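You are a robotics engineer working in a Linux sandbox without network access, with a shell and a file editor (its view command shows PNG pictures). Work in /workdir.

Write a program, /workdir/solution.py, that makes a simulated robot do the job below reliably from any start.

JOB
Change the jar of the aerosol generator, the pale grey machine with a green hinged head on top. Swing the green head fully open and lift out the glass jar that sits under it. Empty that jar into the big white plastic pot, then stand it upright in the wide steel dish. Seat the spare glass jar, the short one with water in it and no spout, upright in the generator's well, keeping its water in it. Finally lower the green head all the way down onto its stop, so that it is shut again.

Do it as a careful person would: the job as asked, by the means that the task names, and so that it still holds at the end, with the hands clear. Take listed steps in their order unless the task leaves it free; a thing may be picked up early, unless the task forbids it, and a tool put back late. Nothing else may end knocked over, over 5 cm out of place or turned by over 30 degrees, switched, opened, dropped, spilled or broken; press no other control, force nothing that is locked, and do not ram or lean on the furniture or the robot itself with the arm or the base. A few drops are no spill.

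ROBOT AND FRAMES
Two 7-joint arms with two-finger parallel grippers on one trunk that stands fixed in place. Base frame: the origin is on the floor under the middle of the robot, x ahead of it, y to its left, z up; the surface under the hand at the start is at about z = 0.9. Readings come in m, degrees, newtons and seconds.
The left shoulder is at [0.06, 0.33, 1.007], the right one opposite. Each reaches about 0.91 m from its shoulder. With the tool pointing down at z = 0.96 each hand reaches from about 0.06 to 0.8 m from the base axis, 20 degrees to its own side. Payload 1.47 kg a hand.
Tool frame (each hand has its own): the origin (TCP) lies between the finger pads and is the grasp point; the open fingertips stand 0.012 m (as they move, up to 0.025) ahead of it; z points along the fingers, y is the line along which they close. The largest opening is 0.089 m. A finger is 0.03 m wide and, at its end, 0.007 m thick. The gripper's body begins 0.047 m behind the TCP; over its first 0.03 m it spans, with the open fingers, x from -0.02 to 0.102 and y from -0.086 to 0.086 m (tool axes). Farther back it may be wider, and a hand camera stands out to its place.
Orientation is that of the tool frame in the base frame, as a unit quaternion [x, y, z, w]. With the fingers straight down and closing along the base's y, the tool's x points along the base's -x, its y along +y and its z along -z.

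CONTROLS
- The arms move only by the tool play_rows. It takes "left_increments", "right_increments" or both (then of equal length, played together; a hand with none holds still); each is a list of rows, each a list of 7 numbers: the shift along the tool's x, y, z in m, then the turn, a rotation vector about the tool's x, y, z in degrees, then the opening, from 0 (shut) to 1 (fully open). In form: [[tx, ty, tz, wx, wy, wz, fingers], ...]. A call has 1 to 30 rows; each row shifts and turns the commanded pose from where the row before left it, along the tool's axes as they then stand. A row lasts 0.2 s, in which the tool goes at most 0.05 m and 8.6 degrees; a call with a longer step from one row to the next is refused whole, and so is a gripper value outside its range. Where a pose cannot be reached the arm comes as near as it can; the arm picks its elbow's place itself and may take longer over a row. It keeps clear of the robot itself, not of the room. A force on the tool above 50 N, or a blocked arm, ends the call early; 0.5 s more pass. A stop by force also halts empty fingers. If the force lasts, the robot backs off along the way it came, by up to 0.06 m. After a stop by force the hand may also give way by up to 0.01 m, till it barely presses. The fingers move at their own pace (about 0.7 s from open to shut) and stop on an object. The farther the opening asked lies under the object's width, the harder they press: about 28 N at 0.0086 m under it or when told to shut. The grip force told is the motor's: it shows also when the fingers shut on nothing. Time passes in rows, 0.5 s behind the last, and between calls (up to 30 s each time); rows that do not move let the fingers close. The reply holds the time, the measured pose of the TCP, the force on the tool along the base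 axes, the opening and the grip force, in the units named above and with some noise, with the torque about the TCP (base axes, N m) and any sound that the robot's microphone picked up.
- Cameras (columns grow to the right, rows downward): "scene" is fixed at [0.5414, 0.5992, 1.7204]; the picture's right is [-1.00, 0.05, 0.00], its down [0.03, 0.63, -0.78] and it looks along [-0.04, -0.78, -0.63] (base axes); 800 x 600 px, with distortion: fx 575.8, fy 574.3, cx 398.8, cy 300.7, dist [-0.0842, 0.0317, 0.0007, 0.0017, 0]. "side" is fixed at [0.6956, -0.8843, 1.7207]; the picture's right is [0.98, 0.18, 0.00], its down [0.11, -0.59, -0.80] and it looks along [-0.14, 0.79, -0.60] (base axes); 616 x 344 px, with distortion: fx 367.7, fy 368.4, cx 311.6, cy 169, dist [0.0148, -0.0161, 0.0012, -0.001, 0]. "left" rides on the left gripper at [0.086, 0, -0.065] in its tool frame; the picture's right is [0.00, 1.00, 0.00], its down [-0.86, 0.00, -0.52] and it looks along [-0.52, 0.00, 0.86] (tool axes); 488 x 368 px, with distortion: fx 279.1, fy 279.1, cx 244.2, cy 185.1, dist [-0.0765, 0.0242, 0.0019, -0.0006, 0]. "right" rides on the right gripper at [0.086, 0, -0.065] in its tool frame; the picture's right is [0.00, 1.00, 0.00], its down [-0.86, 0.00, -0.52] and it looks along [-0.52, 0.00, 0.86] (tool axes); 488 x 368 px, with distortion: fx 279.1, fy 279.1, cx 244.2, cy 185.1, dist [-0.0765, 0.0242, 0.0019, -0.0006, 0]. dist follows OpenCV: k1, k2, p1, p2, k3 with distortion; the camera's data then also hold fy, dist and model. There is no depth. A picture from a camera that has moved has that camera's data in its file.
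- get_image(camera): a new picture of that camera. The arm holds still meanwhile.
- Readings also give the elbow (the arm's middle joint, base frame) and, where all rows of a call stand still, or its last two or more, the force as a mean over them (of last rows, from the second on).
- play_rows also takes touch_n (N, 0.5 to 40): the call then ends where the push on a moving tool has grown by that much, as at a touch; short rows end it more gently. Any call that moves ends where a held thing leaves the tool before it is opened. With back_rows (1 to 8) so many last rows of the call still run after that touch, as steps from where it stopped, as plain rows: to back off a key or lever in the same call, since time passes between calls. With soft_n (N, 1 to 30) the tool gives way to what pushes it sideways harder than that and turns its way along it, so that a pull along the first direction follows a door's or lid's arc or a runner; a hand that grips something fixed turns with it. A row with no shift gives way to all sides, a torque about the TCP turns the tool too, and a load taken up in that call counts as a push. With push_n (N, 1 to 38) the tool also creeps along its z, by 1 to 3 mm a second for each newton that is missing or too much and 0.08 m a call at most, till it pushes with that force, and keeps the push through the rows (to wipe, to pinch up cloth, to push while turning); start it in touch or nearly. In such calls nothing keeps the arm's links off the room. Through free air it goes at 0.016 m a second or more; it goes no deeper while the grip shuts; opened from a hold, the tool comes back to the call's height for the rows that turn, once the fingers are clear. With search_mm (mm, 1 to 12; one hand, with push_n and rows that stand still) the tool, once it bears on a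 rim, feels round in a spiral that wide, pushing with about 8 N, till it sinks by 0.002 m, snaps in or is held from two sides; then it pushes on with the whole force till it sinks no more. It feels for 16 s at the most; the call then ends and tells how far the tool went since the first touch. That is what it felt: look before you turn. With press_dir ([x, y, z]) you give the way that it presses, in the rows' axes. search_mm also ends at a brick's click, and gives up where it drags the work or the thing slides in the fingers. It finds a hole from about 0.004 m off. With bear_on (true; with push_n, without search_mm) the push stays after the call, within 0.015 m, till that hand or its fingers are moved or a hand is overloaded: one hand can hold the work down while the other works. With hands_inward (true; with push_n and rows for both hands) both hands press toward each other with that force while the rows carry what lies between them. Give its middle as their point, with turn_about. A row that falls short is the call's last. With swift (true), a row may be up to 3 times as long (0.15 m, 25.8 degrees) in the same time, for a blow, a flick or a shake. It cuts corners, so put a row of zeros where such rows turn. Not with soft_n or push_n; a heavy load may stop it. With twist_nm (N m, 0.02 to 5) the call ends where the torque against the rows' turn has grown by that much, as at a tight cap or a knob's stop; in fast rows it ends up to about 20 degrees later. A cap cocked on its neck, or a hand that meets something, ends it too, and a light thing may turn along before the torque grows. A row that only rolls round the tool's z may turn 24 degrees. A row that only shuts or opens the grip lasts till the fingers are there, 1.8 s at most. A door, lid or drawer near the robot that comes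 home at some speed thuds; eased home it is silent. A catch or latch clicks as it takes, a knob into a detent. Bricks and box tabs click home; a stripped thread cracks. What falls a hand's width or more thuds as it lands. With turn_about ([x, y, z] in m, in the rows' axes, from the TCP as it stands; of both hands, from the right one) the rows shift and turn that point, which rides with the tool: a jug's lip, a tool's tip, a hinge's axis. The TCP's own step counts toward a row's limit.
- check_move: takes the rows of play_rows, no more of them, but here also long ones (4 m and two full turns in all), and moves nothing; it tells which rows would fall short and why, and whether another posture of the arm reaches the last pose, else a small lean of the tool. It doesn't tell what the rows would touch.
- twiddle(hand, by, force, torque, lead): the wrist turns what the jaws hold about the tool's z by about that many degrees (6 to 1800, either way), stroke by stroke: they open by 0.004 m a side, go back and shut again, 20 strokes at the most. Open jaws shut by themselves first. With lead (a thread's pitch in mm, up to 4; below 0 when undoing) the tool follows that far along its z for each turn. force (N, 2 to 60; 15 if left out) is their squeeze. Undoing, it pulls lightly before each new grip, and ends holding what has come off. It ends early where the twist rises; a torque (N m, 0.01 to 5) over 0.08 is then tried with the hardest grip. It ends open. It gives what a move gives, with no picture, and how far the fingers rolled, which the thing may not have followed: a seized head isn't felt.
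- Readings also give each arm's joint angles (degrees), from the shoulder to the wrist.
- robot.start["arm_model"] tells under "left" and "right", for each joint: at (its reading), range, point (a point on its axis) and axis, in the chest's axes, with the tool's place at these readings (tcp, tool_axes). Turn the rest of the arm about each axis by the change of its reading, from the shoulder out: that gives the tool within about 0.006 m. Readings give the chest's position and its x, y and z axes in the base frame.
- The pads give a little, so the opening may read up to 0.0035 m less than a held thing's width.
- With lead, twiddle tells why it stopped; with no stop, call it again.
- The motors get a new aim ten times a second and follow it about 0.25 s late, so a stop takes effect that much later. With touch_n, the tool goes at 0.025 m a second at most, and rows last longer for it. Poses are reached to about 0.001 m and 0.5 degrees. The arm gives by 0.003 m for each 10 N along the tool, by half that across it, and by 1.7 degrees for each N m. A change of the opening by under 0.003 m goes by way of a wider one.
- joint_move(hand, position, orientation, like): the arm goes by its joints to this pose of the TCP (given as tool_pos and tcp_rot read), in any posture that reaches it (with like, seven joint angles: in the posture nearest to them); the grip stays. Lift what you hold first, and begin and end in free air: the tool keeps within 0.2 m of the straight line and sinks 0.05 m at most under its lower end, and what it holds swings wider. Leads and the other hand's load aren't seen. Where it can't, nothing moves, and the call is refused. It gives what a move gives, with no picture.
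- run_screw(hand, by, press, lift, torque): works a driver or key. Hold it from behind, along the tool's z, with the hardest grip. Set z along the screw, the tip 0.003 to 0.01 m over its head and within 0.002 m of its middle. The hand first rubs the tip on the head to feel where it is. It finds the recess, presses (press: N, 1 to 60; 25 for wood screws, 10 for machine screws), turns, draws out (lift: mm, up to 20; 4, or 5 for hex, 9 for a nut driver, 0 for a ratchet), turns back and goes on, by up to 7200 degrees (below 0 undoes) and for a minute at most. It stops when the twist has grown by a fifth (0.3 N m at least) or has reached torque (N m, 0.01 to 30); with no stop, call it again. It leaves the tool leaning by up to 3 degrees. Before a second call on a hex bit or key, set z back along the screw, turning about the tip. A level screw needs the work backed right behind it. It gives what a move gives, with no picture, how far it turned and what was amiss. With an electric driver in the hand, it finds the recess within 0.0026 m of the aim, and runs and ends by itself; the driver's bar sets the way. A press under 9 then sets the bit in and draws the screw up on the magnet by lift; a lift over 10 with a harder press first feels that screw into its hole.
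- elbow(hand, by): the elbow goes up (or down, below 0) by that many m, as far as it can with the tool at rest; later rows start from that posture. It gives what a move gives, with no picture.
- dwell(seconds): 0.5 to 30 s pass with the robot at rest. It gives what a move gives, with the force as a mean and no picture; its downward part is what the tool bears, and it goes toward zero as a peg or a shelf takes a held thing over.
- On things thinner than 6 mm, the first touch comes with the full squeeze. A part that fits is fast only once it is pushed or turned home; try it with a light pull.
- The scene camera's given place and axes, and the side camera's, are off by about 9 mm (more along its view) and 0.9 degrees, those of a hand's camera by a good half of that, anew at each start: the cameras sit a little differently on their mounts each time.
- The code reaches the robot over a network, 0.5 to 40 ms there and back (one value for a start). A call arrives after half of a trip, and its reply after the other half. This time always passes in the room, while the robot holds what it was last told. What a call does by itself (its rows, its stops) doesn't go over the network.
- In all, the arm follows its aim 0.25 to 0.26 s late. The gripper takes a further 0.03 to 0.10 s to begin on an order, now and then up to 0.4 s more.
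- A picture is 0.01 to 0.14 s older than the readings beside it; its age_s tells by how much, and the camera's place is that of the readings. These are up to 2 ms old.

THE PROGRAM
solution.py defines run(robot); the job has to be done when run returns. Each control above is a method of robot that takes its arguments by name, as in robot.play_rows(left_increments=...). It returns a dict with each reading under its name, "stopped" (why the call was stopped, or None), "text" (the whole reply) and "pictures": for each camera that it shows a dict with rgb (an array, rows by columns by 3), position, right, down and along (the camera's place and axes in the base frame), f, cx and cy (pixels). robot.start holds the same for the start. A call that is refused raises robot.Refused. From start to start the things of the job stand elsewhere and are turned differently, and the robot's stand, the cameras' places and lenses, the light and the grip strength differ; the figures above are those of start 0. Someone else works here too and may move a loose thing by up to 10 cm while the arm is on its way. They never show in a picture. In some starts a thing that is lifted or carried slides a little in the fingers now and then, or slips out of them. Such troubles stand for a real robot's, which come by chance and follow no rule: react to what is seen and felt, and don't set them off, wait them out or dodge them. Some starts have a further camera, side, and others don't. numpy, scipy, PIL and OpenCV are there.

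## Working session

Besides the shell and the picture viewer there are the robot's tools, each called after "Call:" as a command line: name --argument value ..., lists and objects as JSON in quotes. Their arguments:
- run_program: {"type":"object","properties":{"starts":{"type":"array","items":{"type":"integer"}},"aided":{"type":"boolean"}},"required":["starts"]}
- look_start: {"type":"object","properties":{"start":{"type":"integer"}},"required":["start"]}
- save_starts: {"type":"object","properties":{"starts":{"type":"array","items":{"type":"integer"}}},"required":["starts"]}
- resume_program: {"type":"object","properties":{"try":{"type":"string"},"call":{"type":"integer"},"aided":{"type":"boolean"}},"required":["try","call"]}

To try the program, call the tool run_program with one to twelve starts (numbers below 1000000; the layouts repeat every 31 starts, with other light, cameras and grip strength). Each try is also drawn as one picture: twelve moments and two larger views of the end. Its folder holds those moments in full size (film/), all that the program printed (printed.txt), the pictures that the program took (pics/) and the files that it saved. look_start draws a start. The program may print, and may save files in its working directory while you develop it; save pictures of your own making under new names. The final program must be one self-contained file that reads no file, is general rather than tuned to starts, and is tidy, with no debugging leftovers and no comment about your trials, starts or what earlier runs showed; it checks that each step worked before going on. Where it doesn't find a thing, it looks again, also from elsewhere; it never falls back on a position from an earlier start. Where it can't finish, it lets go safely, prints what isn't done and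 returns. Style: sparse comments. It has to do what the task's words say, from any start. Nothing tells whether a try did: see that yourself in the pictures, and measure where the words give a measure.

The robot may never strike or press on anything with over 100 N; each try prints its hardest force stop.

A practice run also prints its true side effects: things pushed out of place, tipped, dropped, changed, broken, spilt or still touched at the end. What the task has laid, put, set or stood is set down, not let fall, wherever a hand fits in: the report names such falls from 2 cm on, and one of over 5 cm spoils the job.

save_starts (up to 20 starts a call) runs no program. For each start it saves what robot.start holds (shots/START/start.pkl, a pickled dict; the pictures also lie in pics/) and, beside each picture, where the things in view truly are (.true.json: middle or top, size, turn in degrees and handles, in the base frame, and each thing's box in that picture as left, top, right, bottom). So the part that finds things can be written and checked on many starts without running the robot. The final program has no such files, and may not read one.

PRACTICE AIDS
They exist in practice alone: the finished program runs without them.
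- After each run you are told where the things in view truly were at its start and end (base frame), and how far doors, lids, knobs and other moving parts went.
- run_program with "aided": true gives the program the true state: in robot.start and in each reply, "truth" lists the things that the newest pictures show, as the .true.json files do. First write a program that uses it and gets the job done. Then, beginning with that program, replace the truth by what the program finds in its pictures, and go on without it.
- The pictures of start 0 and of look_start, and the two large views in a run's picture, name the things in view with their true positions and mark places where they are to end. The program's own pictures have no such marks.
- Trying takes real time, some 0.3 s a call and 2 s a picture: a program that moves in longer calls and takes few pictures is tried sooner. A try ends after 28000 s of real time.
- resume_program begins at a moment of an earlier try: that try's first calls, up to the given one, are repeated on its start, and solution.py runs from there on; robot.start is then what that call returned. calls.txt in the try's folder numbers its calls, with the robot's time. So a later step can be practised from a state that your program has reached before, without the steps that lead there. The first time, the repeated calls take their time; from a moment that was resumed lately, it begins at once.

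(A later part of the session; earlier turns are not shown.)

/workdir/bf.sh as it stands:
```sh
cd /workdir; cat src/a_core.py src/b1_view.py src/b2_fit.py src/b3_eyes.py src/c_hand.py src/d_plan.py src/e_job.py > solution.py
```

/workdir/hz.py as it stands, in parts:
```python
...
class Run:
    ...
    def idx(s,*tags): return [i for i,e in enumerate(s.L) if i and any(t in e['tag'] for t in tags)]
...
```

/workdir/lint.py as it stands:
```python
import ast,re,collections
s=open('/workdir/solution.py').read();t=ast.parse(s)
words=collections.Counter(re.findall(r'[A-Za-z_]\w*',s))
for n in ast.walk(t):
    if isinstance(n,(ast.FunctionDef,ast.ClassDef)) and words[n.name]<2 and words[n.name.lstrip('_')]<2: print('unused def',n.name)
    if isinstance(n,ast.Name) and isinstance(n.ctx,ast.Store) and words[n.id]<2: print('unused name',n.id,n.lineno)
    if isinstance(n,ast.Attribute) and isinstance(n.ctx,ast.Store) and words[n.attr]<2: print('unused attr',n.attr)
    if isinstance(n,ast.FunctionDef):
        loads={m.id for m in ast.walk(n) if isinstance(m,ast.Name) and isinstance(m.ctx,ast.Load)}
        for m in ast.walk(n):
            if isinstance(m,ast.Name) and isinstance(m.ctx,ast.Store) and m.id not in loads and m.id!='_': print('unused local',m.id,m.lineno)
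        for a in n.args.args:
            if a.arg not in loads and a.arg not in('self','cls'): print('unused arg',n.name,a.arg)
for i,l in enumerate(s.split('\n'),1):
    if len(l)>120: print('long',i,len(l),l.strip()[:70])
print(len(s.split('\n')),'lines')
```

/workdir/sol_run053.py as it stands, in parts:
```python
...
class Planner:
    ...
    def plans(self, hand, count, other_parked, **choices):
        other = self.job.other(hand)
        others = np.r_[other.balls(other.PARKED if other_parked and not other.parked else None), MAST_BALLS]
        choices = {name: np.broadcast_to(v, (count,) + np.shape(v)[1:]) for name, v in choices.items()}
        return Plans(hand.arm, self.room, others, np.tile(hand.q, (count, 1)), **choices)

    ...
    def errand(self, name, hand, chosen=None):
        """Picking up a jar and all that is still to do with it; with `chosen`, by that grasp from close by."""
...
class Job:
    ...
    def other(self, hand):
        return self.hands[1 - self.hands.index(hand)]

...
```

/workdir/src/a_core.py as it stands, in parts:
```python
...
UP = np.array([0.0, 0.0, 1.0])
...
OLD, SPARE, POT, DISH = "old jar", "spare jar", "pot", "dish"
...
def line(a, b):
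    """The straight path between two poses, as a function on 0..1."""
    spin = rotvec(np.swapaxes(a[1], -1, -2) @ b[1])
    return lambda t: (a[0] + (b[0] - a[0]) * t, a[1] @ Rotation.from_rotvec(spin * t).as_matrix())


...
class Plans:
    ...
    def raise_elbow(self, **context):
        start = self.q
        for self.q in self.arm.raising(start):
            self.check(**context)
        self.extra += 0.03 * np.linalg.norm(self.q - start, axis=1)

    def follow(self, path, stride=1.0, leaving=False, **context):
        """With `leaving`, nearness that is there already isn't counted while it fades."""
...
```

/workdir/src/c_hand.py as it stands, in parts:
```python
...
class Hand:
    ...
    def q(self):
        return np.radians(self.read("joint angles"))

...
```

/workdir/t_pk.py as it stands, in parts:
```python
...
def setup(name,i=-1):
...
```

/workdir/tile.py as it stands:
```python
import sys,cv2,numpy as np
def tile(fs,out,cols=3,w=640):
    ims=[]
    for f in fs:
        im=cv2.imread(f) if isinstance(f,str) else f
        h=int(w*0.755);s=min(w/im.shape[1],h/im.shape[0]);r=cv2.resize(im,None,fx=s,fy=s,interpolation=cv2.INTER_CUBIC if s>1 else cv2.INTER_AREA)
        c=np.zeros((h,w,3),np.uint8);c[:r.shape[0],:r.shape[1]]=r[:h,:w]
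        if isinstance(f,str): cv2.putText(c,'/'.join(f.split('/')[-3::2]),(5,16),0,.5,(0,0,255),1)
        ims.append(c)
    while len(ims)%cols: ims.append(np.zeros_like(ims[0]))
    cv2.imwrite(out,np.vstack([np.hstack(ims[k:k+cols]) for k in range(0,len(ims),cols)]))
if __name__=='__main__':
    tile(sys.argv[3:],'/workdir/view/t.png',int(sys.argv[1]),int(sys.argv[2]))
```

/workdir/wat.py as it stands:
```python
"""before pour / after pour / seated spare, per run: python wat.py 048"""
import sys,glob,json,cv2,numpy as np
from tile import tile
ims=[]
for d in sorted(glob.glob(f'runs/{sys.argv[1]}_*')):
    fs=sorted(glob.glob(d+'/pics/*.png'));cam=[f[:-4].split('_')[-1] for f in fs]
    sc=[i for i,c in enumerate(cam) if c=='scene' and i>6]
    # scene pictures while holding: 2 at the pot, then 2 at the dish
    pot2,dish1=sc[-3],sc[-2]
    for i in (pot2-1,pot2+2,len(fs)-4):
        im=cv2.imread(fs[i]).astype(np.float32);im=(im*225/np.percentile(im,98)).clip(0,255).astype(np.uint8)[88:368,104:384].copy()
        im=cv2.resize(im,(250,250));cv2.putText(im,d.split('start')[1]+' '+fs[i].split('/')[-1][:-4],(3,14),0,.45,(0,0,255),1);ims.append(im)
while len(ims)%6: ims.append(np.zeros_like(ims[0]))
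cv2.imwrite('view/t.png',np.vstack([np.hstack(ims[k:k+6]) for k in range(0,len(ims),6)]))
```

Call:
run_program --starts '[1054,270,263,276,291,294]' --aided true

```text
start 1054: the program ran to its end; ended at 359 s after 189 calls; force stops 0; side effects: none; picture: runs/060_start1054/film.png
truly, at the start (base frame, m): generator head middle [0.774, -0.09, 1.091], turned to -0.0 degrees (shut 0.0, open 100.0); generator jar middle [0.755, -0.09, 1.039], turned -90.0 degrees; waste water pot middle [0.399, -0.399, 0.965], turned -18.0 degrees; steel parts dish middle [0.34, -0.035, 0.921], turned 130.0 degrees; spare jar middle [0.45, 0.122, 0.939], turned -6.0 degrees; well of the generator top [0.755, -0.09, 1.0], turned -90.0 degrees
truly, at the end (base frame, m): generator head middle [0.774, -0.09, 1.091], turned to -0.0 degrees (shut 0.0, open 100.0); generator jar middle [0.34, -0.035, 0.953], turned -145.0 degrees; waste water pot middle [0.399, -0.399, 0.965], turned -18.0 degrees; steel parts dish middle [0.34, -0.035, 0.921], turned 130.0 degrees; spare jar middle [0.755, -0.09, 1.039], turned -36.0 degrees; well of the generator top [0.755, -0.09, 1.0], turned -90.0 degrees
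truly, parts that move: generator head turns from 0 (shut) to 100 (open) degrees: -0 at the start, -0 to 100 on the way, -0 at the end; lab oven door turns from 0 (shut) to 110 (open) degrees: 0 at the start, 0 to 0 on the way, 0 at the end; lab oven heat dial turns from 0 (shut) to 270 (open) degrees: 0 at the start, 0 to 0 on the way, 0 at the end; cleaner spray trigger turns from 0 (shut) to 20 (open) degrees: -0 at the start, -0 to -0 on the way, -0 at the end; generator switch turns from -12 (shut) to 12 (open) degrees: -12 at the start, -12 to -12 on the way, -12 at the end; fan speed dial turns from -120 (shut) to 120 (open) degrees: -120 at the start, -120 to -120 on the way, -120 at the end; fan switch turns from -12 (shut) to 12 (open) degrees: -12 at the start, -12 to -12 on the way, -12 at the end
cpu 72 pics 46

start 270: the program ran to its end; ended at 340 s after 189 calls; force stops 0; side effects: none; picture: runs/060_start270/film.png
truly, at the start (base frame, m): generator head middle [0.724, -0.34, 1.091], turned to -0.0 degrees (shut 0.0, open 100.0); generator jar middle [0.705, -0.34, 1.039], turned -90.0 degrees; waste water pot middle [0.329, -0.556, 0.965], turned -162.0 degrees; steel parts dish middle [0.323, -0.278, 0.921], turned 117.0 degrees; spare jar middle [0.254, -0.056, 0.939], turned 53.0 degrees; well of the generator top [0.705, -0.34, 1.0], turned -90.0 degrees; lab oven heat dial middle [0.509, 0.475, 0.972], turned to 0.0 degrees (shut 0.0, open 270.0); lab oven door middle [0.526, 0.632, 1.255], turned to 0.0 degrees (shut 0.0, open 110.0); stirring spoon middle [0.54, 0.31, 0.907], turned -83.0 degrees; weighing dish middle [0.48, 0.165, 0.912], turned -90.0 degrees
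truly, at the end (base frame, m): generator head middle [0.724, -0.34, 1.091], turned to -0.0 degrees (shut 0.0, open 100.0); generator jar middle [0.325, -0.276, 0.953], turned -145.0 degrees; waste water pot middle [0.329, -0.556, 0.965], turned -162.0 degrees; steel parts dish middle [0.323, -0.278, 0.921], turned 117.0 degrees; spare jar middle [0.703, -0.34, 1.039], turned -51.0 degrees; well of the generator top [0.705, -0.34, 1.0], turned -90.0 degrees; lab oven door middle [0.526, 0.632, 1.255], turned to 0.0 degrees (shut 0.0, open 110.0)
truly, parts that move: generator head turns from 0 (shut) to 100 (open) degrees: -0 at the start, -0 to 100 on the way, -0 at the end; lab oven heat dial turns from 0 (shut) to 270 (open) degrees: 0 at the start, 0 to 0 on the way, 0 at the end; lab oven door turns from 0 (shut) to 110 (open) degrees: 0 at the start, 0 to 0 on the way, 0 at the end; cleaner spray trigger turns from 0 (shut) to 20 (open) degrees: -0 at the start, -0 to -0 on the way, -0 at the end; fan speed dial turns from -120 (shut) to 120 (open) degrees: -120 at the start, -120 to -120 on the way, -120 at the end; fan switch turns from -12 (shut) to 12 (open) degrees: -12 at the start, -12 to -12 on the way, -12 at the end; generator switch turns from -12 (shut) to 12 (open) degrees: -12 at the start, -12 to -12 on the way, -12 at the end
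cpu 60 pics 46

start 263: the program ran to its end; ended at 372 s after 198 calls; force stops 0; side effects: none; picture: runs/060_start263/film.png
truly, at the start (base frame, m): generator head middle [0.724, 0.16, 1.091], turned to -0.0 degrees (shut 0.0, open 100.0); generator jar middle [0.705, 0.16, 1.039], turned -90.0 degrees; waste water pot middle [0.332, -0.142, 0.965], turned 101.0 degrees; steel parts dish middle [0.246, 0.108, 0.921], turned 164.0 degrees; spare jar middle [0.273, 0.496, 0.939], turned -145.0 degrees; well of the generator top [0.705, 0.16, 1.0], turned -90.0 degrees; absolute filter middle [0.495, -0.31, 0.95], turned -86.0 degrees; coarse filter middle [0.515, -0.405, 0.95], turned -99.0 degrees; clogged filter middle [0.52, -0.22, 0.95], turned -77.0 degrees; memory card middle [0.48, -0.13, 0.902], turned -78.0 degrees; fan speed dial middle [0.648, -0.212, 0.962], turned to -120.0 degrees (shut -120.0, open 120.0)
truly, at the end (base frame, m): generator head middle [0.724, 0.16, 1.091], turned to -0.0 degrees (shut 0.0, open 100.0); generator jar middle [0.245, 0.111, 0.953], turned 113.0 degrees; waste water pot middle [0.332, -0.142, 0.965], turned 101.0 degrees; steel parts dish middle [0.246, 0.108, 0.921], turned 164.0 degrees; spare jar middle [0.705, 0.159, 1.039], turned -111.0 degrees; well of the generator top [0.705, 0.16, 1.0], turned -90.0 degrees
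truly, parts that move: generator head turns from 0 (shut) to 100 (open) degrees: -0 at the start, -0 to 100 on the way, -0 at the end; fan speed dial turns from -120 (shut) to 120 (open) degrees: -120 at the start, -120 to -120 on the way, -120 at the end; cleaner spray trigger turns from 0 (shut) to 20 (open) degrees: -0 at the start, -0 to -0 on the way, -0 at the end; lab balance tare button slides from 0 (shut) to 2 (open) mm: -0 at the start, -0 to -0 on the way, -0 at the end; generator switch turns from -12 (shut) to 12 (open) degrees: -12 at the start, -12 to -12 on the way, -12 at the end; fan switch turns from -12 (shut) to 12 (open) degrees: -12 at the start, -12 to -12 on the way, -12 at the end; lab balance side door slides from 0 (shut) to 108 (open) mm: 0 at the start, 0 to 0 on the way, 0 at the end; lab oven door turns from 0 (shut) to 110 (open) degrees: 0 at the start, 0 to 0 on the way, 0 at the end
  UNWIND 190 1.4 [0.0, 0.2, 0.0, 0.0] 
cpu 77 pics 46

start 276: the program ran to its end; ended at 356 s after 189 calls; force stops 0; side effects: none; picture: runs/060_start276/film.png
truly, at the start (base frame, m): generator head middle [0.774, 0.11, 1.091], turned to -0.0 degrees (shut 0.0, open 100.0); generator jar middle [0.755, 0.11, 1.039], turned -90.0 degrees; waste water pot middle [0.334, -0.128, 0.965], turned -136.0 degrees; steel parts dish middle [0.345, 0.079, 0.921], turned -3.0 degrees; spare jar middle [0.419, 0.49, 0.939], turned -79.0 degrees; well of the generator top [0.755, 0.11, 1.0], turned -90.0 degrees; absolute filter middle [0.545, -0.36, 0.95], turned -86.0 degrees; clogged filter middle [0.57, -0.27, 0.95], turned -77.0 degrees; coarse filter middle [0.565, -0.455, 0.95], turned -99.0 degrees; memory card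 middle [0.53, -0.18, 0.902], turned -78.0 degrees
truly, at the end (base frame, m): generator head middle [0.774, 0.11, 1.091], turned to -0.0 degrees (shut 0.0, open 100.0); generator jar middle [0.346, 0.079, 0.953], turned 139.0 degrees; waste water pot middle [0.334, -0.128, 0.965], turned -136.0 degrees; steel parts dish middle [0.345, 0.079, 0.921], turned -3.0 degrees; spare jar middle [0.757, 0.11, 1.039], turned -50.0 degrees; well of the generator top [0.755, 0.11, 1.0], turned -90.0 degrees
truly, parts that move: generator head turns from 0 (shut) to 100 (open) degrees: -0 at the start, -0 to 100 on the way, -0 at the end; cleaner spray trigger turns from 0 (shut) to 20 (open) degrees: -0 at the start, -0 to -0 on the way, -0 at the end; generator switch turns from -12 (shut) to 12 (open) degrees: -12 at the start, -12 to -12 on the way, -12 at the end; fan speed dial turns from -120 (shut) to 120 (open) degrees: -120 at the start, -120 to -120 on the way, -120 at the end; fan switch turns from -12 (shut) to 12 (open) degrees: -12 at the start, -12 to -12 on the way, -12 at the end; lab balance tare button slides from 0 (shut) to 2 (open) mm: -0 at the start, -0 to -0 on the way, -0 at the end; lab oven heat dial turns from 0 (shut) to 270 (open) degrees: 0 at the start, 0 to 0 on the way, 0 at the end; lab balance side door slides from 0 (shut) to 108 (open) mm: 0 at the start, 0 to 0 on the way, 0 at the end
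cpu 72 pics 46

start 291: the program ran to its end; ended at 346 s after 189 calls; force stops 0; side effects: none; picture: runs/060_start291/film.png
truly, at the start (base frame, m): generator head middle [0.824, 0.16, 1.091], turned to -0.0 degrees (shut 0.0, open 100.0); generator jar middle [0.805, 0.16, 1.039], turned -90.0 degrees; waste water pot middle [0.338, -0.129, 0.965], turned 99.0 degrees; steel parts dish middle [0.348, 0.171, 0.921], turned 157.0 degrees; spare jar middle [0.576, 0.358, 0.939], turned 94.0 degrees; well of the generator top [0.805, 0.16, 1.0], turned -90.0 degrees; absolute filter middle [0.595, -0.31, 0.95], turned -86.0 degrees; coarse filter middle [0.615, -0.405, 0.95], turned -99.0 degrees; clogged filter middle [0.62, -0.22, 0.95], turned -77.0 degrees
truly, at the end (base frame, m): generator head middle [0.824, 0.16, 1.091], turned to -0.0 degrees (shut 0.0, open 100.0); generator jar middle [0.349, 0.169, 0.953], turned 146.0 degrees; waste water pot middle [0.338, -0.129, 0.965], turned 99.0 degrees; steel parts dish middle [0.348, 0.171, 0.921], turned 157.0 degrees; spare jar middle [0.805, 0.16, 1.039], turned 59.0 degrees; well of the generator top [0.805, 0.16, 1.0], turned -90.0 degrees
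truly, parts that move: generator head turns from 0 (shut) to 100 (open) degrees: -0 at the start, -0 to 100 on the way, -0 at the end; cleaner spray trigger turns from 0 (shut) to 20 (open) degrees: -0 at the start, -0 to -0 on the way, -0 at the end; generator switch turns from -12 (shut) to 12 (open) degrees: -12 at the start, -12 to -12 on the way, -12 at the end; fan speed dial turns from -120 (shut) to 120 (open) degrees: -120 at the start, -120 to -120 on the way, -120 at the end; fan switch turns from -12 (shut) to 12 (open) degrees: -12 at the start, -12 to -12 on the way, -12 at the end
cpu 60 pics 46

start 294: the program ran to its end; ended at 374 s after 194 calls; force stops 0; side effects: none; picture: runs/060_start294/film.png
truly, at the start (base frame, m): generator head middle [0.724, 0.16, 1.091], turned to -0.0 degrees (shut 0.0, open 100.0); generator jar middle [0.705, 0.16, 1.039], turned -90.0 degrees; waste water pot middle [0.332, -0.142, 0.965], turned 101.0 degrees; steel parts dish middle [0.246, 0.108, 0.921], turned 164.0 degrees; spare jar middle [0.273, 0.496, 0.939], turned -145.0 degrees; well of the generator top [0.705, 0.16, 1.0], turned -90.0 degrees; absolute filter middle [0.495, -0.31, 0.95], turned -86.0 degrees; coarse filter middle [0.515, -0.405, 0.95], turned -99.0 degrees; clogged filter middle [0.52, -0.22, 0.95], turned -77.0 degrees; memory card middle [0.48, -0.13, 0.902], turned -78.0 degrees; fan speed dial middle [0.648, -0.212, 0.962], turned to -120.0 degrees (shut -120.0, open 120.0)
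truly, at the end (base frame, m): generator head middle [0.724, 0.16, 1.091], turned to -0.0 degrees (shut 0.0, open 100.0); generator jar middle [0.247, 0.107, 0.953], turned 123.0 degrees; waste water pot middle [0.332, -0.142, 0.965], turned 101.0 degrees; steel parts dish middle [0.246, 0.108, 0.921], turned 164.0 degrees; spare jar middle [0.704, 0.161, 1.039], turned -121.0 degrees; well of the generator top [0.705, 0.16, 1.0], turned -90.0 degrees
truly, parts that move: generator head turns from 0 (shut) to 100 (open) degrees: -0 at the start, -0 to 100 on the way, -0 at the end; fan speed dial turns from -120 (shut) to 120 (open) degrees: -120 at the start, -120 to -120 on the way, -120 at the end; cleaner spray trigger turns from 0 (shut) to 20 (open) degrees: -0 at the start, -0 to -0 on the way, -0 at the end; generator switch turns from -12 (shut) to 12 (open) degrees: -12 at the start, -12 to -12 on the way, -12 at the end; fan switch turns from -12 (shut) to 12 (open) degrees: -12 at the start, -12 to -12 on the way, -12 at the end; lab balance tare button slides from 0 (shut) to 2 (open) mm: -0 at the start, -0 to -0 on the way, -0 at the end; lab balance side door slides from 0 (shut) to 108 (open) mm: 0 at the start, 0 to 0 on the way, 0 at the end
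  UNWIND 186 2.0 [0.0, 0.0, 0.0, 0.0] 
cpu 74 pics 46
```

```bash
cd /workdir && sh bf.sh && python lint.py; awk 'length>120' solution.py | wc -l; md5sum solution.py; cp solution.py sol_run061.py
```

```text
unused def __getitem__
unused def _glare
1779 lines
0
a1e42a9a40817a58a6a022151d693e53  solution.py
```

Call:
run_program --starts '[1055,1056,1058,1059,1060,1061,1062,1085]'

```text
start 1055: the program ran to its end; ended at 384 s after 193 calls; force stops 0; side effects: none; picture: runs/061_start1055/film.png
truly, at the start (base frame, m): generator head middle [0.774, 0.01, 1.091], turned to -0.0 degrees (shut 0.0, open 100.0); generator jar middle [0.755, 0.01, 1.039], turned -90.0 degrees; waste water pot middle [0.365, -0.466, 0.965], turned -14.0 degrees; steel parts dish middle [0.29, 0.034, 0.921], turned 156.0 degrees; spare jar middle [0.446, 0.395, 0.939], turned 51.0 degrees; well of the generator top [0.755, 0.01, 1.0], turned -90.0 degrees
truly, at the end (base frame, m): generator head middle [0.774, 0.01, 1.091], turned to -0.0 degrees (shut 0.0, open 100.0); generator jar middle [0.291, 0.035, 0.953], turned -83.0 degrees; waste water pot middle [0.365, -0.466, 0.965], turned -14.0 degrees; steel parts dish middle [0.29, 0.034, 0.921], turned 156.0 degrees; spare jar middle [0.756, 0.01, 1.039], turned -12.0 degrees; well of the generator top [0.755, 0.01, 1.0], turned -90.0 degrees
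truly, parts that move: generator head turns from 0 (shut) to 100 (open) degrees: -0 at the start, -0 to 100 on the way, -0 at the end; cleaner spray trigger turns from 0 (shut) to 20 (open) degrees: -0 at the start, -0 to -0 on the way, -0 at the end; generator switch turns from -12 (shut) to 12 (open) degrees: -12 at the start, -12 to -12 on the way, -12 at the end; fan speed dial turns from -120 (shut) to 120 (open) degrees: -120 at the start, -120 to -120 on the way, -120 at the end; fan switch turns from -12 (shut) to 12 (open) degrees: -12 at the start, -12 to -12 on the way, -12 at the end; lab balance side door slides from 0 (shut) to 108 (open) mm: 0 at the start, 0 to 0 on the way, 0 at the end; lab balance tare button slides from 0 (shut) to 2 (open) mm: -0 at the start, -0 to -0 on the way, -0 at the end

start 1056: the program ran to its end; ended at 344 s after 189 calls; force stops 0; side effects: none; picture: runs/061_start1056/film.png
truly, at the start (base frame, m): generator head middle [0.824, 0.16, 1.091], turned to -0.0 degrees (shut 0.0, open 100.0); generator jar middle [0.805, 0.16, 1.039], turned -90.0 degrees; waste water pot middle [0.361, -0.141, 0.965], turned -137.0 degrees; steel parts dish middle [0.411, 0.093, 0.921], turned -99.0 degrees; spare jar middle [0.536, 0.336, 0.939], turned -131.0 degrees; well of the generator top [0.805, 0.16, 1.0], turned -90.0 degrees; absolute filter middle [0.595, -0.31, 0.95], turned -86.0 degrees; coarse filter middle [0.615, -0.405, 0.95], turned -99.0 degrees; clogged filter middle [0.62, -0.22, 0.95], turned -77.0 degrees
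truly, at the end (base frame, m): generator head middle [0.824, 0.16, 1.091], turned to -0.0 degrees (shut 0.0, open 100.0); generator jar middle [0.411, 0.094, 0.953], turned -83.0 degrees; waste water pot middle [0.361, -0.141, 0.965], turned -137.0 degrees; steel parts dish middle [0.411, 0.093, 0.921], turned -99.0 degrees; spare jar middle [0.805, 0.16, 1.039], turned -153.0 degrees; well of the generator top [0.805, 0.16, 1.0], turned -90.0 degrees
truly, parts that move: generator head turns from 0 (shut) to 100 (open) degrees: -0 at the start, -0 to 100 on the way, -0 at the end; cleaner spray trigger turns from 0 (shut) to 20 (open) degrees: -0 at the start, -0 to -0 on the way, -0 at the end; generator switch turns from -12 (shut) to 12 (open) degrees: -12 at the start, -12 to -12 on the way, -12 at the end; fan speed dial turns from -120 (shut) to 120 (open) degrees: -120 at the start, -120 to -120 on the way, -120 at the end; fan switch turns from -12 (shut) to 12 (open) degrees: -12 at the start, -12 to -12 on the way, -12 at the end

start 1058: the program ran to its end; ended at 363 s after 189 calls; force stops 0; side effects: none; picture: runs/061_start1058/film.png
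truly, at the start (base frame, m): generator head middle [0.724, -0.04, 1.091], turned to -0.0 degrees (shut 0.0, open 100.0); generator jar middle [0.705, -0.04, 1.039], turned -90.0 degrees; waste water pot middle [0.278, -0.476, 0.965], turned 105.0 degrees; steel parts dish middle [0.269, -0.053, 0.921], turned -10.0 degrees; spare jar middle [0.549, 0.13, 0.939], turned -25.0 degrees; well of the generator top [0.705, -0.04, 1.0], turned -90.0 degrees
truly, at the end (base frame, m): generator head middle [0.724, -0.04, 1.091], turned to -0.0 degrees (shut 0.0, open 100.0); generator jar middle [0.269, -0.052, 0.953], turned -49.0 degrees; waste water pot middle [0.278, -0.476, 0.965], turned 105.0 degrees; steel parts dish middle [0.269, -0.053, 0.921], turned -10.0 degrees; spare jar middle [0.706, -0.04, 1.039], turned -78.0 degrees; well of the generator top [0.705, -0.04, 1.0], turned -90.0 degrees
truly, parts that move: generator head turns from 0 (shut) to 100 (open) degrees: -0 at the start, -0 to 100 on the way, -0 at the end; cleaner spray trigger turns from 0 (shut) to 20 (open) degrees: -0 at the start, -0 to -0 on the way, -0 at the end; generator switch turns from -12 (shut) to 12 (open) degrees: -12 at the start, -12 to -12 on the way, -12 at the end; lab oven heat dial turns from 0 (shut) to 270 (open) degrees: 0 at the start, 0 to 0 on the way, 0 at the end; lab oven door turns from 0 (shut) to 110 (open) degrees: 0 at the start, 0 to 0 on the way, 0 at the end; lab balance tare button slides from 0 (shut) to 2 (open) mm: -0 at the start, -0 to -0 on the way, -0 at the end; fan speed dial turns from -120 (shut) to 120 (open) degrees: -120 at the start, -120 to -120 on the way, -120 at the end; fan switch turns from -12 (shut) to 12 (open) degrees: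 -12 at the start, -12 to -12 on the way, -12 at the end

start 1059: the program ran to its end; ended at 343 s after 189 calls; force stops 0; side effects: none; picture: runs/061_start1059/film.png
truly, at the start (base frame, m): generator head middle [0.824, 0.16, 1.091], turned to -0.0 degrees (shut 0.0, open 100.0); generator jar middle [0.805, 0.16, 1.039], turned -90.0 degrees; waste water pot middle [0.419, -0.165, 0.965], turned -91.0 degrees; steel parts dish middle [0.384, 0.103, 0.921], turned -25.0 degrees; spare jar middle [0.558, 0.319, 0.939], turned 95.0 degrees; well of the generator top [0.805, 0.16, 1.0], turned -90.0 degrees; absolute filter middle [0.595, -0.31, 0.95], turned -86.0 degrees; coarse filter middle [0.615, -0.405, 0.95], turned -99.0 degrees; clogged filter middle [0.62, -0.22, 0.95], turned -77.0 degrees
truly, at the end (base frame, m): generator head middle [0.824, 0.16, 1.091], turned to -0.0 degrees (shut 0.0, open 100.0); generator jar middle [0.384, 0.103, 0.953], turned -72.0 degrees; waste water pot middle [0.419, -0.165, 0.965], turned -91.0 degrees; steel parts dish middle [0.384, 0.103, 0.921], turned -25.0 degrees; spare jar middle [0.805, 0.16, 1.039], turned 72.0 degrees; well of the generator top [0.805, 0.16, 1.0], turned -90.0 degrees
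truly, parts that move: generator head turns from 0 (shut) to 100 (open) degrees: -0 at the start, -0 to 100 on the way, -0 at the end; cleaner spray trigger turns from 0 (shut) to 20 (open) degrees: -0 at the start, -0 to -0 on the way, -0 at the end; fan speed dial turns from -120 (shut) to 120 (open) degrees: -120 at the start, -120 to -120 on the way, -120 at the end; generator switch turns from -12 (shut) to 12 (open) degrees: -12 at the start, -12 to -12 on the way, -12 at the end; fan switch turns from -12 (shut) to 12 (open) degrees: -12 at the start, -12 to -12 on the way, -12 at the end

start 1060: the program ran to its end; ended at 385 s after 197 calls; force stops 0; side effects: none; picture: runs/061_start1060/film.png
truly, at the start (base frame, m): generator head middle [0.724, -0.24, 1.091], turned to -0.0 degrees (shut 0.0, open 100.0); generator jar middle [0.705, -0.24, 1.039], turned -90.0 degrees; waste water pot middle [0.313, -0.592, 0.965], turned 169.0 degrees; steel parts dish middle [0.292, -0.285, 0.921], turned -72.0 degrees; spare jar middle [0.304, 0.023, 0.939], turned 88.0 degrees; well of the generator top [0.705, -0.24, 1.0], turned -90.0 degrees; weighing dish middle [0.48, 0.265, 0.912], turned -90.0 degrees; stirring spoon middle [0.54, 0.41, 0.907], turned -83.0 degrees; salt pot middle [0.52, 0.16, 0.93], turned -90.0 degrees; lab oven heat dial middle [0.509, 0.575, 0.972], turned to 0.0 degrees (shut 0.0, open 270.0); lab balance tare button middle [0.661, 0.28, 0.961], slid to -0.0 (shut 0.0, open 0.002); beaker middle [0.5, 0.05, 0.947], turned -90.0 degrees; cleaner spray trigger middle [0.713, 0.13, 1.125], turned to -0.0 degrees (shut 0.0, open 20.0); lab oven door middle [0.527, 0.731, 1.255], turned to 0.0 degrees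 (shut 0.0, open 110.0)
truly, at the end (base frame, m): generator head middle [0.724, -0.24, 1.091], turned to -0.0 degrees (shut 0.0, open 100.0); generator jar middle [0.293, -0.284, 0.953], turned -141.0 degrees; waste water pot middle [0.314, -0.592, 0.965], turned 171.0 degrees; steel parts dish middle [0.292, -0.285, 0.921], turned -72.0 degrees; spare jar middle [0.705, -0.241, 1.039], turned -14.0 degrees; well of the generator top [0.705, -0.24, 1.0], turned -90.0 degrees; lab oven door middle [0.527, 0.731, 1.255], turned to 0.0 degrees (shut 0.0, open 110.0)
truly, parts that move: generator head turns from 0 (shut) to 100 (open) degrees: -0 at the start, -0 to 100 on the way, -0 at the end; lab oven heat dial turns from 0 (shut) to 270 (open) degrees: 0 at the start, 0 to 0 on the way, 0 at the end; lab balance tare button slides from 0 (shut) to 2 (open) mm: -0 at the start, -0 to -0 on the way, -0 at the end; cleaner spray trigger turns from 0 (shut) to 20 (open) degrees: -0 at the start, -0 to -0 on the way, -0 at the end; lab oven door turns from 0 (shut) to 110 (open) degrees: 0 at the start, 0 to 0 on the way, 0 at the end; generator switch turns from -12 (shut) to 12 (open) degrees: -12 at the start, -12 to -12 on the way, -12 at the end; fan speed dial turns from -120 (shut) to 120 (open) degrees: -120 at the start, -120 to -120 on the way, -120 at the end; fan switch turns from -12 (shut) to 12 (open) degrees: -12 at the start, -12 to -12 on the way, -12 at the end

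start 1061: the program ran to its end; ended at 347 s after 189 calls; force stops 0; side effects: none; picture: runs/061_start1061/film.png
truly, at the start (base frame, m): generator head middle [0.724, 0.26, 1.091], turned to -0.0 degrees (shut 0.0, open 100.0); generator jar middle [0.705, 0.26, 1.039], turned -90.0 degrees; waste water pot middle [0.327, -0.134, 0.965], turned -167.0 degrees; steel parts dish middle [0.286, 0.111, 0.921], turned -134.0 degrees; spare jar middle [0.292, 0.392, 0.939], turned 150.0 degrees; well of the generator top [0.705, 0.26, 1.0], turned -90.0 degrees; coarse filter middle [0.515, -0.305, 0.95], turned -99.0 degrees; absolute filter middle [0.495, -0.21, 0.95], turned -86.0 degrees; clogged filter middle [0.52, -0.12, 0.95], turned -77.0 degrees
truly, at the end (base frame, m): generator head middle [0.724, 0.26, 1.091], turned to -0.0 degrees (shut 0.0, open 100.0); generator jar middle [0.287, 0.111, 0.953], turned 176.0 degrees; waste water pot middle [0.327, -0.134, 0.965], turned -166.0 degrees; steel parts dish middle [0.286, 0.111, 0.921], turned -134.0 degrees; spare jar middle [0.707, 0.259, 1.039], turned -163.0 degrees; well of the generator top [0.705, 0.26, 1.0], turned -90.0 degrees
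truly, parts that move: generator head turns from 0 (shut) to 100 (open) degrees: -0 at the start, -0 to 100 on the way, -0 at the end; cleaner spray trigger turns from 0 (shut) to 20 (open) degrees: -0 at the start, -0 to -0 on the way, -0 at the end; generator switch turns from -12 (shut) to 12 (open) degrees: -12 at the start, -12 to -12 on the way, -12 at the end; fan speed dial turns from -120 (shut) to 120 (open) degrees: -120 at the start, -120 to -120 on the way, -120 at the end; fan switch turns from -12 (shut) to 12 (open) degrees: -12 at the start, -12 to -12 on the way, -12 at the end; lab balance tare button slides from 0 (shut) to 2 (open) mm: -0 at the start, -0 to -0 on the way, -0 at the end

start 1062: the program ran to its end; ended at 575 s after 267 calls; force stops 0; side effects: none; picture: runs/061_start1062/film.png
truly, at the start (base frame, m): generator head middle [0.724, -0.04, 1.091], turned to -0.0 degrees (shut 0.0, open 100.0); generator jar middle [0.705, -0.04, 1.039], turned -90.0 degrees; waste water pot middle [0.233, -0.448, 0.965], turned -3.0 degrees; steel parts dish middle [0.251, 0.062, 0.921], turned 95.0 degrees; spare jar middle [0.535, 0.117, 0.939], turned -167.0 degrees; well of the generator top [0.705, -0.04, 1.0], turned -90.0 degrees; beaker middle [0.5, 0.25, 0.947], turned -90.0 degrees; salt pot middle [0.52, 0.36, 0.93], turned -90.0 degrees; weighing dish middle [0.48, 0.465, 0.912], turned -90.0 degrees; cleaner spray trigger middle [0.713, 0.33, 1.125], turned to -0.0 degrees (shut 0.0, open 20.0); flask of salt water middle [0.64, 0.24, 0.972], turned -90.0 degrees
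truly, at the end (base frame, m): generator head middle [0.724, -0.04, 1.091], turned to -0.0 degrees (shut 0.0, open 100.0); generator jar middle [0.251, 0.064, 0.953], turned 83.0 degrees; waste water pot middle [0.233, -0.448, 0.965], turned -3.0 degrees; steel parts dish middle [0.251, 0.062, 0.921], turned 95.0 degrees; spare jar middle [0.704, -0.04, 1.039], turned -176.0 degrees; well of the generator top [0.705, -0.04, 1.0], turned -90.0 degrees
truly, parts that move: generator head turns from 0 (shut) to 100 (open) degrees: -0 at the start, -0 to 100 on the way, -0 at the end; cleaner spray trigger turns from 0 (shut) to 20 (open) degrees: -0 at the start, -0 to -0 on the way, -0 at the end; lab oven door turns from 0 (shut) to 110 (open) degrees: 0 at the start, 0 to 0 on the way, 0 at the end; lab oven heat dial turns from 0 (shut) to 270 (open) degrees: 0 at the start, 0 to 0 on the way, 0 at the end; lab balance side door slides from 0 (shut) to 108 (open) mm: 0 at the start, 0 to 0 on the way, 0 at the end; generator switch turns from -12 (shut) to 12 (open) degrees: -12 at the start, -12 to -12 on the way, -12 at the end; fan speed dial turns from -120 (shut) to 120 (open) degrees: -120 at the start, -120 to -120 on the way, -120 at the end; fan switch turns from -12 (shut) to 12 (open) degrees: -12 at the start, -12 to -12 on the way, -12 at the end
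Held up: no free way for either arm.

start 1085: the program ran to its end; ended at 358 s after 189 calls; force stops 0; side effects: none; picture: runs/061_start1085/film.png
truly, at the start (base frame, m): generator head middle [0.774, -0.09, 1.091], turned to -0.0 degrees (shut 0.0, open 100.0); generator jar middle [0.755, -0.09, 1.039], turned -90.0 degrees; waste water pot middle [0.399, -0.399, 0.965], turned -18.0 degrees; steel parts dish middle [0.34, -0.035, 0.921], turned 130.0 degrees; spare jar middle [0.45, 0.122, 0.939], turned -6.0 degrees; well of the generator top [0.755, -0.09, 1.0], turned -90.0 degrees; beaker middle [0.55, 0.2, 0.947], turned -90.0 degrees; weighing dish middle [0.53, 0.415, 0.912], turned -90.0 degrees; salt pot middle [0.57, 0.31, 0.93], turned -90.0 degrees
truly, at the end (base frame, m): generator head middle [0.774, -0.09, 1.091], turned to -0.0 degrees (shut 0.0, open 100.0); generator jar middle [0.34, -0.033, 0.953], turned -144.0 degrees; waste water pot middle [0.399, -0.399, 0.965], turned -18.0 degrees; steel parts dish middle [0.34, -0.035, 0.921], turned 130.0 degrees; spare jar middle [0.756, -0.09, 1.039], turned -36.0 degrees; well of the generator top [0.755, -0.09, 1.0], turned -90.0 degrees
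truly, parts that move: generator head turns from 0 (shut) to 100 (open) degrees: -0 at the start, -0 to 100 on the way, -0 at the end; cleaner spray trigger turns from 0 (shut) to 20 (open) degrees: -0 at the start, -0 to -0 on the way, -0 at the end; lab balance side door slides from 0 (shut) to 108 (open) mm: 0 at the start, 0 to 0 on the way, 0 at the end; generator switch turns from -12 (shut) to 12 (open) degrees: -12 at the start, -12 to -12 on the way, -12 at the end; fan speed dial turns from -120 (shut) to 120 (open) degrees: -120 at the start, -120 to -120 on the way, -120 at the end; fan switch turns from -12 (shut) to 12 (open) degrees: -12 at the start, -12 to -12 on the way, -12 at the end
```

```bash
cd /workdir && python wat.py 061; awk '{printf "%s:%s:%s ", $1,$2,substr($4,1,4)}' runs/061_start1062/calls.txt | cut -c1-4200; echo; ls runs/061_start1062/pics | grep png | tr '\n' ' '; echo; ls runs/061_start1060/pics | grep png | tr '\n' ' '; cat uz.py
```

```text
1:3.6:play 2:4.4:elbo 3:6.7:play 4:7.9:elbo 5:11.6:play 6:12.4:elbo 7:17.9:play 8:19.2:elbo 9:19.2:get_ 10:19.3:get_ 11:22.6:play 12:23.4:elbo 13:25.3:play 14:26.4:dwel 15:26.4:get_ 16:28.6:play 17:29.5:elbo 18:31.2:play 19:32.0:elbo 20:32.0:get_ 21:34.8:play 22:36.0:elbo 23:37.9:play 24:39.5:elbo 25:39.6:get_ 26:41.9:play 27:42.7:elbo 28:44.4:play 29:45.5:elbo 30:45.5:get_ 31:48.5:play 32:49.3:elbo 33:52.0:play 34:54.0:elbo 35:57.5:play 36:58.3:elbo 37:60.4:play 38:61.2:elbo 39:61.2:get_ 40:63.8:play 41:64.6:elbo 42:66.3:play 43:67.1:elbo 44:67.1:get_ 45:70.0:play 46:71.1:elbo 47:73.3:play 48:75.2:elbo 49:75.2:get_ 50:77.7:play 51:78.8:elbo 52:80.9:play 53:81.7:elbo 54:81.7:get_ 55:84.9:play 56:85.9:dwel 57:88.2:play 58:90.2:elbo 59:123.8:play 60:124.6:elbo 61:127.7:play 62:128.5:elbo 63:128.6:get_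 64:129.7:play 65:129.7:get_ 66:131.4:play 67:132.9:play 68:136.1:play 69:137.7:play 70:142.7:play 71:147.8:play 72:150.0:play 73:151.7:play 74:154.3:play 75:155.2:play 76:156.2:play 77:160.1:play 78:161.1:dwel 79:161.9:play 80:163.6:play 81:165.3:play 82:165.4:get_ 83:181.8:play 84:182.7:elbo 85:186.4:play 86:187.4:elbo 87:190.3:play 88:191.4:elbo 89:194.2:play 90:195.0:elbo 91:199.5:play 92:218.2:play 93:219.1:elbo 94:219.9:play 95:220.7:elbo 96:225.3:play 97:243.1:play 98:244.0:elbo 99:245.0:play 100:245.8:elbo 101:250.3:play 102:270.7:play 103:271.5:elbo 104:274.6:play 105:275.7:elbo 106:275.8:get_ 107:275.8:get_ 108:278.7:play 109:279.7:dwel 110:282.1:play 111:283.1:dwel 112:283.1:get_ 113:285.3:play 114:286.2:elbo 115:287.2:play 116:288.0:elbo 117:288.1:get_ 118:290.9:play 119:292.4:elbo 120:294.1:play 121:295.4:elbo 122:295.4:get_ 123:298.5:play 124:299.4:elbo 125:301.5:play 126:302.3:elbo 127:302.3:get_ 128:305.5:play 129:306.3:elbo 130:308.9:play 131:310.7:elbo 132:315.0:play 133:316.7:elbo 134:318.6:play 135:319.4:elbo 136:319.4:get_ 137:321.9:play 138:323.0:elbo 139:323.9:play 140:324.9:elbo 141:324.9:get_ 142:329.0:play 143:330.8:elbo 144:332.9:play 145:334.6:elbo 146:334.6:get_ 147:338.9:play 148:339.7:elbo 149:343.4:play 150:344.4:elbo 151:344.4:get_ 152:348.8:play 153:350.0:elbo 154:352.5:play 155:354.2:elbo 156:376.9:play 157:377.9:elbo 158:381.6:play 159:382.4:elbo 160:386.9:play 161:390.8:get_ 162:391.9:play 163:391.9:get_ 164:394.5:play 165:396.6:play 166:396.6:get_ 167:398.6:play 168:398.6:get_ 169:401.7:play 170:401.7:get_ 171:410.4:play 172:411.2:elbo 173:411.2:get_ 174:411.5:get_ 175:411.6:get_ 176:413.6:play 177:413.6:get_ 178:414.0:get_ 179:414.0:get_ 180:416.9:play 181:423.4:play 182:424.5:play 183:428.0:dwel 184:433.1:play 185:434.0:play 186:434.0:get_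 187:434.4:get_ 188:440.9:play 189:443.0:elbo 190:443.0:get_ 191:443.3:get_ 192:443.4:get_ 193:445.4:play 194:447.3:play 195:447.3:get_ 196:447.7:get_ 197:447.7:get_ 198:448.7:play 199:451.7:play 200:452.7:dwel 201:454.0:play 202:455.9:play 203:455.9:get_ 204:457.7:play 205:470.2:play 206:471.1:elbo 207:475.9:play 208:476.7:elbo 209:479.6:play 210:481.1:elbo 211:484.1:play 212:484.9:elbo 213:489.4:play 214:490.1:get_ 215:491.1:play 216:491.1:get_ 217:493.7:play 218:495.2:play 219:495.2:get_ 220:497.3:play 221:497.3:get_ 222:500.4:play 223:500.5:get_ 224:503.9:play 225:504.7:elbo 226:504.7:get_ 227:505.1:get_ 228:507.1:play 229:507.1:get_ 230:508.3:play 231:511.4:play 232:512.4:dwel 233:513.9:play 234:515.9:play 235:515.9:get_ 236:517.7:play 237:521.7:play 238:522.5:elbo 239:524.6:play 240:525.5:elbo 241:525.5:get_ 242:527.3:play 243:527.3:get_ 244:528.9:play 245:529.6:play 246:532.2:play 247:532.9:play 248:534.2:play 249:538.7:play 250:545.3:play 251:548.4:play 252:550.1:play 253:551.0:play 254:552.6:play 255:553.5:play 256:555.2:play 257:556.2:play 258:560.9:play 259:561.9:dwel 260:562.6:play 261:564.3:play 262:566.0:play 263:566.0:get_ 264:569.7:play 265:570.5:elbo 266:573.5:play 267:575.0:elbo 

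000_left.png 000_right.png 000_scene.png 000_side.png 012_scene.png 013_side.png 019_left.png 025_left.png 031_left.png 037_left.png 048_right.png 054_right.png 061_right.png 067_right.png 078_left.png 080_left.png 101_left.png 130_scene.png 131_side.png 136_left.png 141_left.png 147_left.png 152_left.png 162_right.png 168_right.png 173_right.png 179_right.png 190_left.png 192_left.png 195_left.png 198_left.png 200_left.png 203_left.png 204_scene.png 205_side.png 207_left.png 208_scene.png 209_side.png 216_left.png 217_left.png 221_left.png 222_scene.png 223_side.png 226_left.png 227_scene.png 228_side.png 234_left.png 246_right.png 248_right.png 251_right.png 253_right.png 255_right.png 259_right.png 260_right.png 262_right.png 268_right.png 274_right.png 276_right.png 298_right.png 
000_left.png 000_right.png 000_scene.png 000_side.png 013_scene.png 014_side.png 020_left.png 026_left.png 032_left.png 038_left.png 050_right.png 056_right.png 063_right.png 069_right.png 080_right.png 083_right.png 103_right.png 110_right.png 113_right.png 116_right.png 118_right.png 120_right.png 124_right.png 125_scene.png 126_side.png 128_right.png 129_scene.png 130_side.png 138_right.png 139_right.png 143_right.png 144_scene.png 145_side.png 148_right.png 149_scene.png 150_side.png 156_right.png 169_right.png 171_right.png 174_right.png 176_right.png 179_right.png 182_right.png 183_right.png 185_right.png 192_right.png 198_right.png 200_right.png 221_right.png """offline harness for unaided runs (pics + json)"""
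from hz import *
import json
CAM_T=np.array([0.086,0,-0.065]);CAM_R=np.c_[[0,1,0],[-.8572,0,-.5150],[-.5150,0,.8572]]
class URun:
    def __init__(s,name):
        s.files=sorted(glob.glob(f'/workdir/runs/{name}/pics/*.png'));s.mounts={c:np.zeros(6) for c in('scene','side','left','right')}
        s.n=[int(os.path.basename(f)[:3]) for f in s.files]
    def pic(s,f):
        p=json.load(open(f[:-4]+'.json'));p['rgb']=np.ascontiguousarray(cv2.imread(f)[:,:,::-1]);return p
    def make(s,f,opening=MAX_OPENING):
        c=f[:-4].split('_')[-1];p=s.pic(f);hand=None
        if c in SIDES:
            R=Rotation.from_matrix(np.c_[p['right'],p['down'],p['along']]@CAM_R.T).as_matrix();hand=((np.array(p['position'])-R@CAM_T,R),opening)
        return View(c,p,s.mounts[c],hand)
    def views(s,a,b,opening=MAX_OPENING): return [s.make(f,opening) for f,n in zip(s.files,s.n) if a<=n<=b]
```

View /workdir/view/t.png

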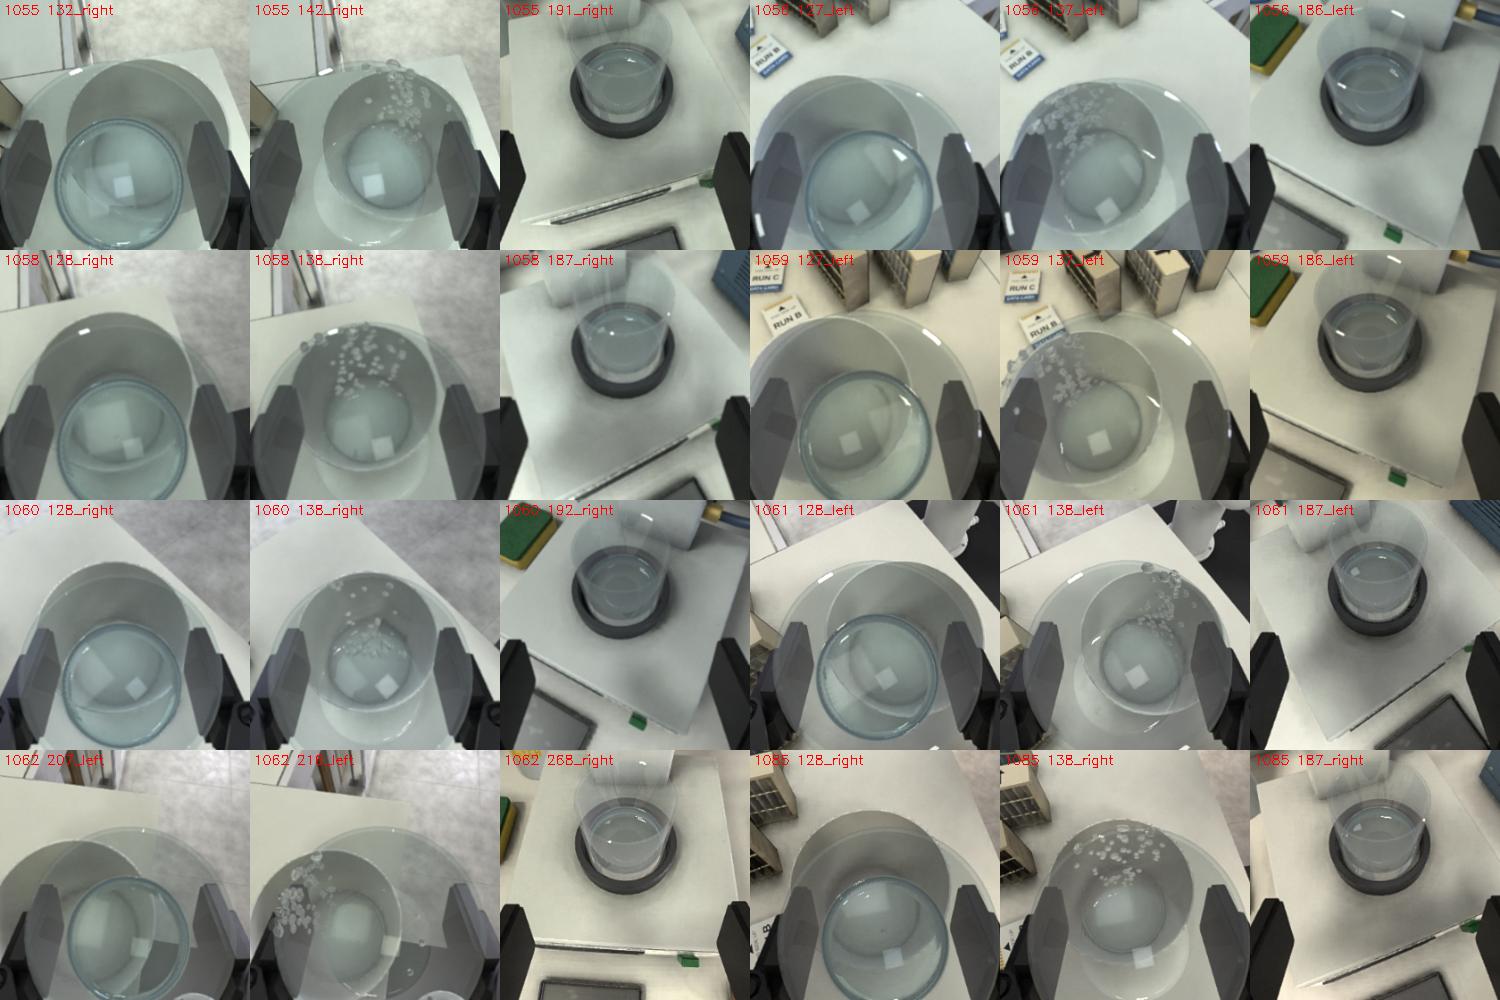

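```bash
cd /workdir && for d in runs/*/log.pkl; do n=$(echo $d | sed 's/.*start\([0-9]*\).*/\1/'); [ $((n%31)) = 8 ] && echo -n "$d "; done; echo; cat > t_l8b.py <<'E'
"""first plan against re-plan on one run's room: python t_l8b.py run seed"""
from t_pk import *
cv2.setNumThreads(1)
import t_pk
class Eyes:
    def __init__(s,j): pass
t_pk.Eyes=Eyes
R=Run(sys.argv[1]);i=R.idx('swing_head.see_head')[1];del R
j,h0=setup(sys.argv[1],i);j.rng=j.planner.rng=np.random.default_rng(int(sys.argv[2]));j.room.generator.angle=100
base=dict(j.reading)
def sh(b): return '%5.1f %s ex%.1f %s'%(b['cost'],b['worst'].round(2),b['cost']-(b['worst']**2)@[4,2,2,1],' '.join('%s%d'%(k[:3],b[k]) for k in('pitch','pick','pour','aside','down')))
for k in range(5):
  for h in j.hands:
    j.reading=dict(base)
    for g in j.hands: g.aim=g.pose;g.parked=g is not h0
    t=time.process_time();b=j.planner.errand(OLD,h);print(h.side,sh(b),'%.1fs'%(time.process_time()-t))
    if b['cost']<8:
        o=j.other(h);j.reading[o.side+'_joint angles']=np.degrees(o.PARKED);o.parked=True
        p=j.planner.plans(h,1,True);p.follow(line(h.aim,(b['via'],b['via axes'])));p.raise_elbow();e=(b['entry'],b['entry axes']);p.follow(line((b['via'],b['via axes']),e));p.raise_elbow();d=(e[0]-UP*.1,e[1]);p.follow(line(e,d))
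        j.reading[h.side+'_joint angles']=np.degrees(p.q[0]);h.aim=d
        for r in range(2): print('      re',sh(j.planner.errand(OLD,h,b)),np.degrees(h.q).round())
E
```

```text
runs/016_start39/log.pkl runs/020_start8/log.pkl runs/022_start8/log.pkl runs/023_start8/log.pkl runs/025_start101/log.pkl runs/029_start132/log.pkl runs/035_start225/log.pkl runs/042_start256/log.pkl runs/046_start256/log.pkl 
```

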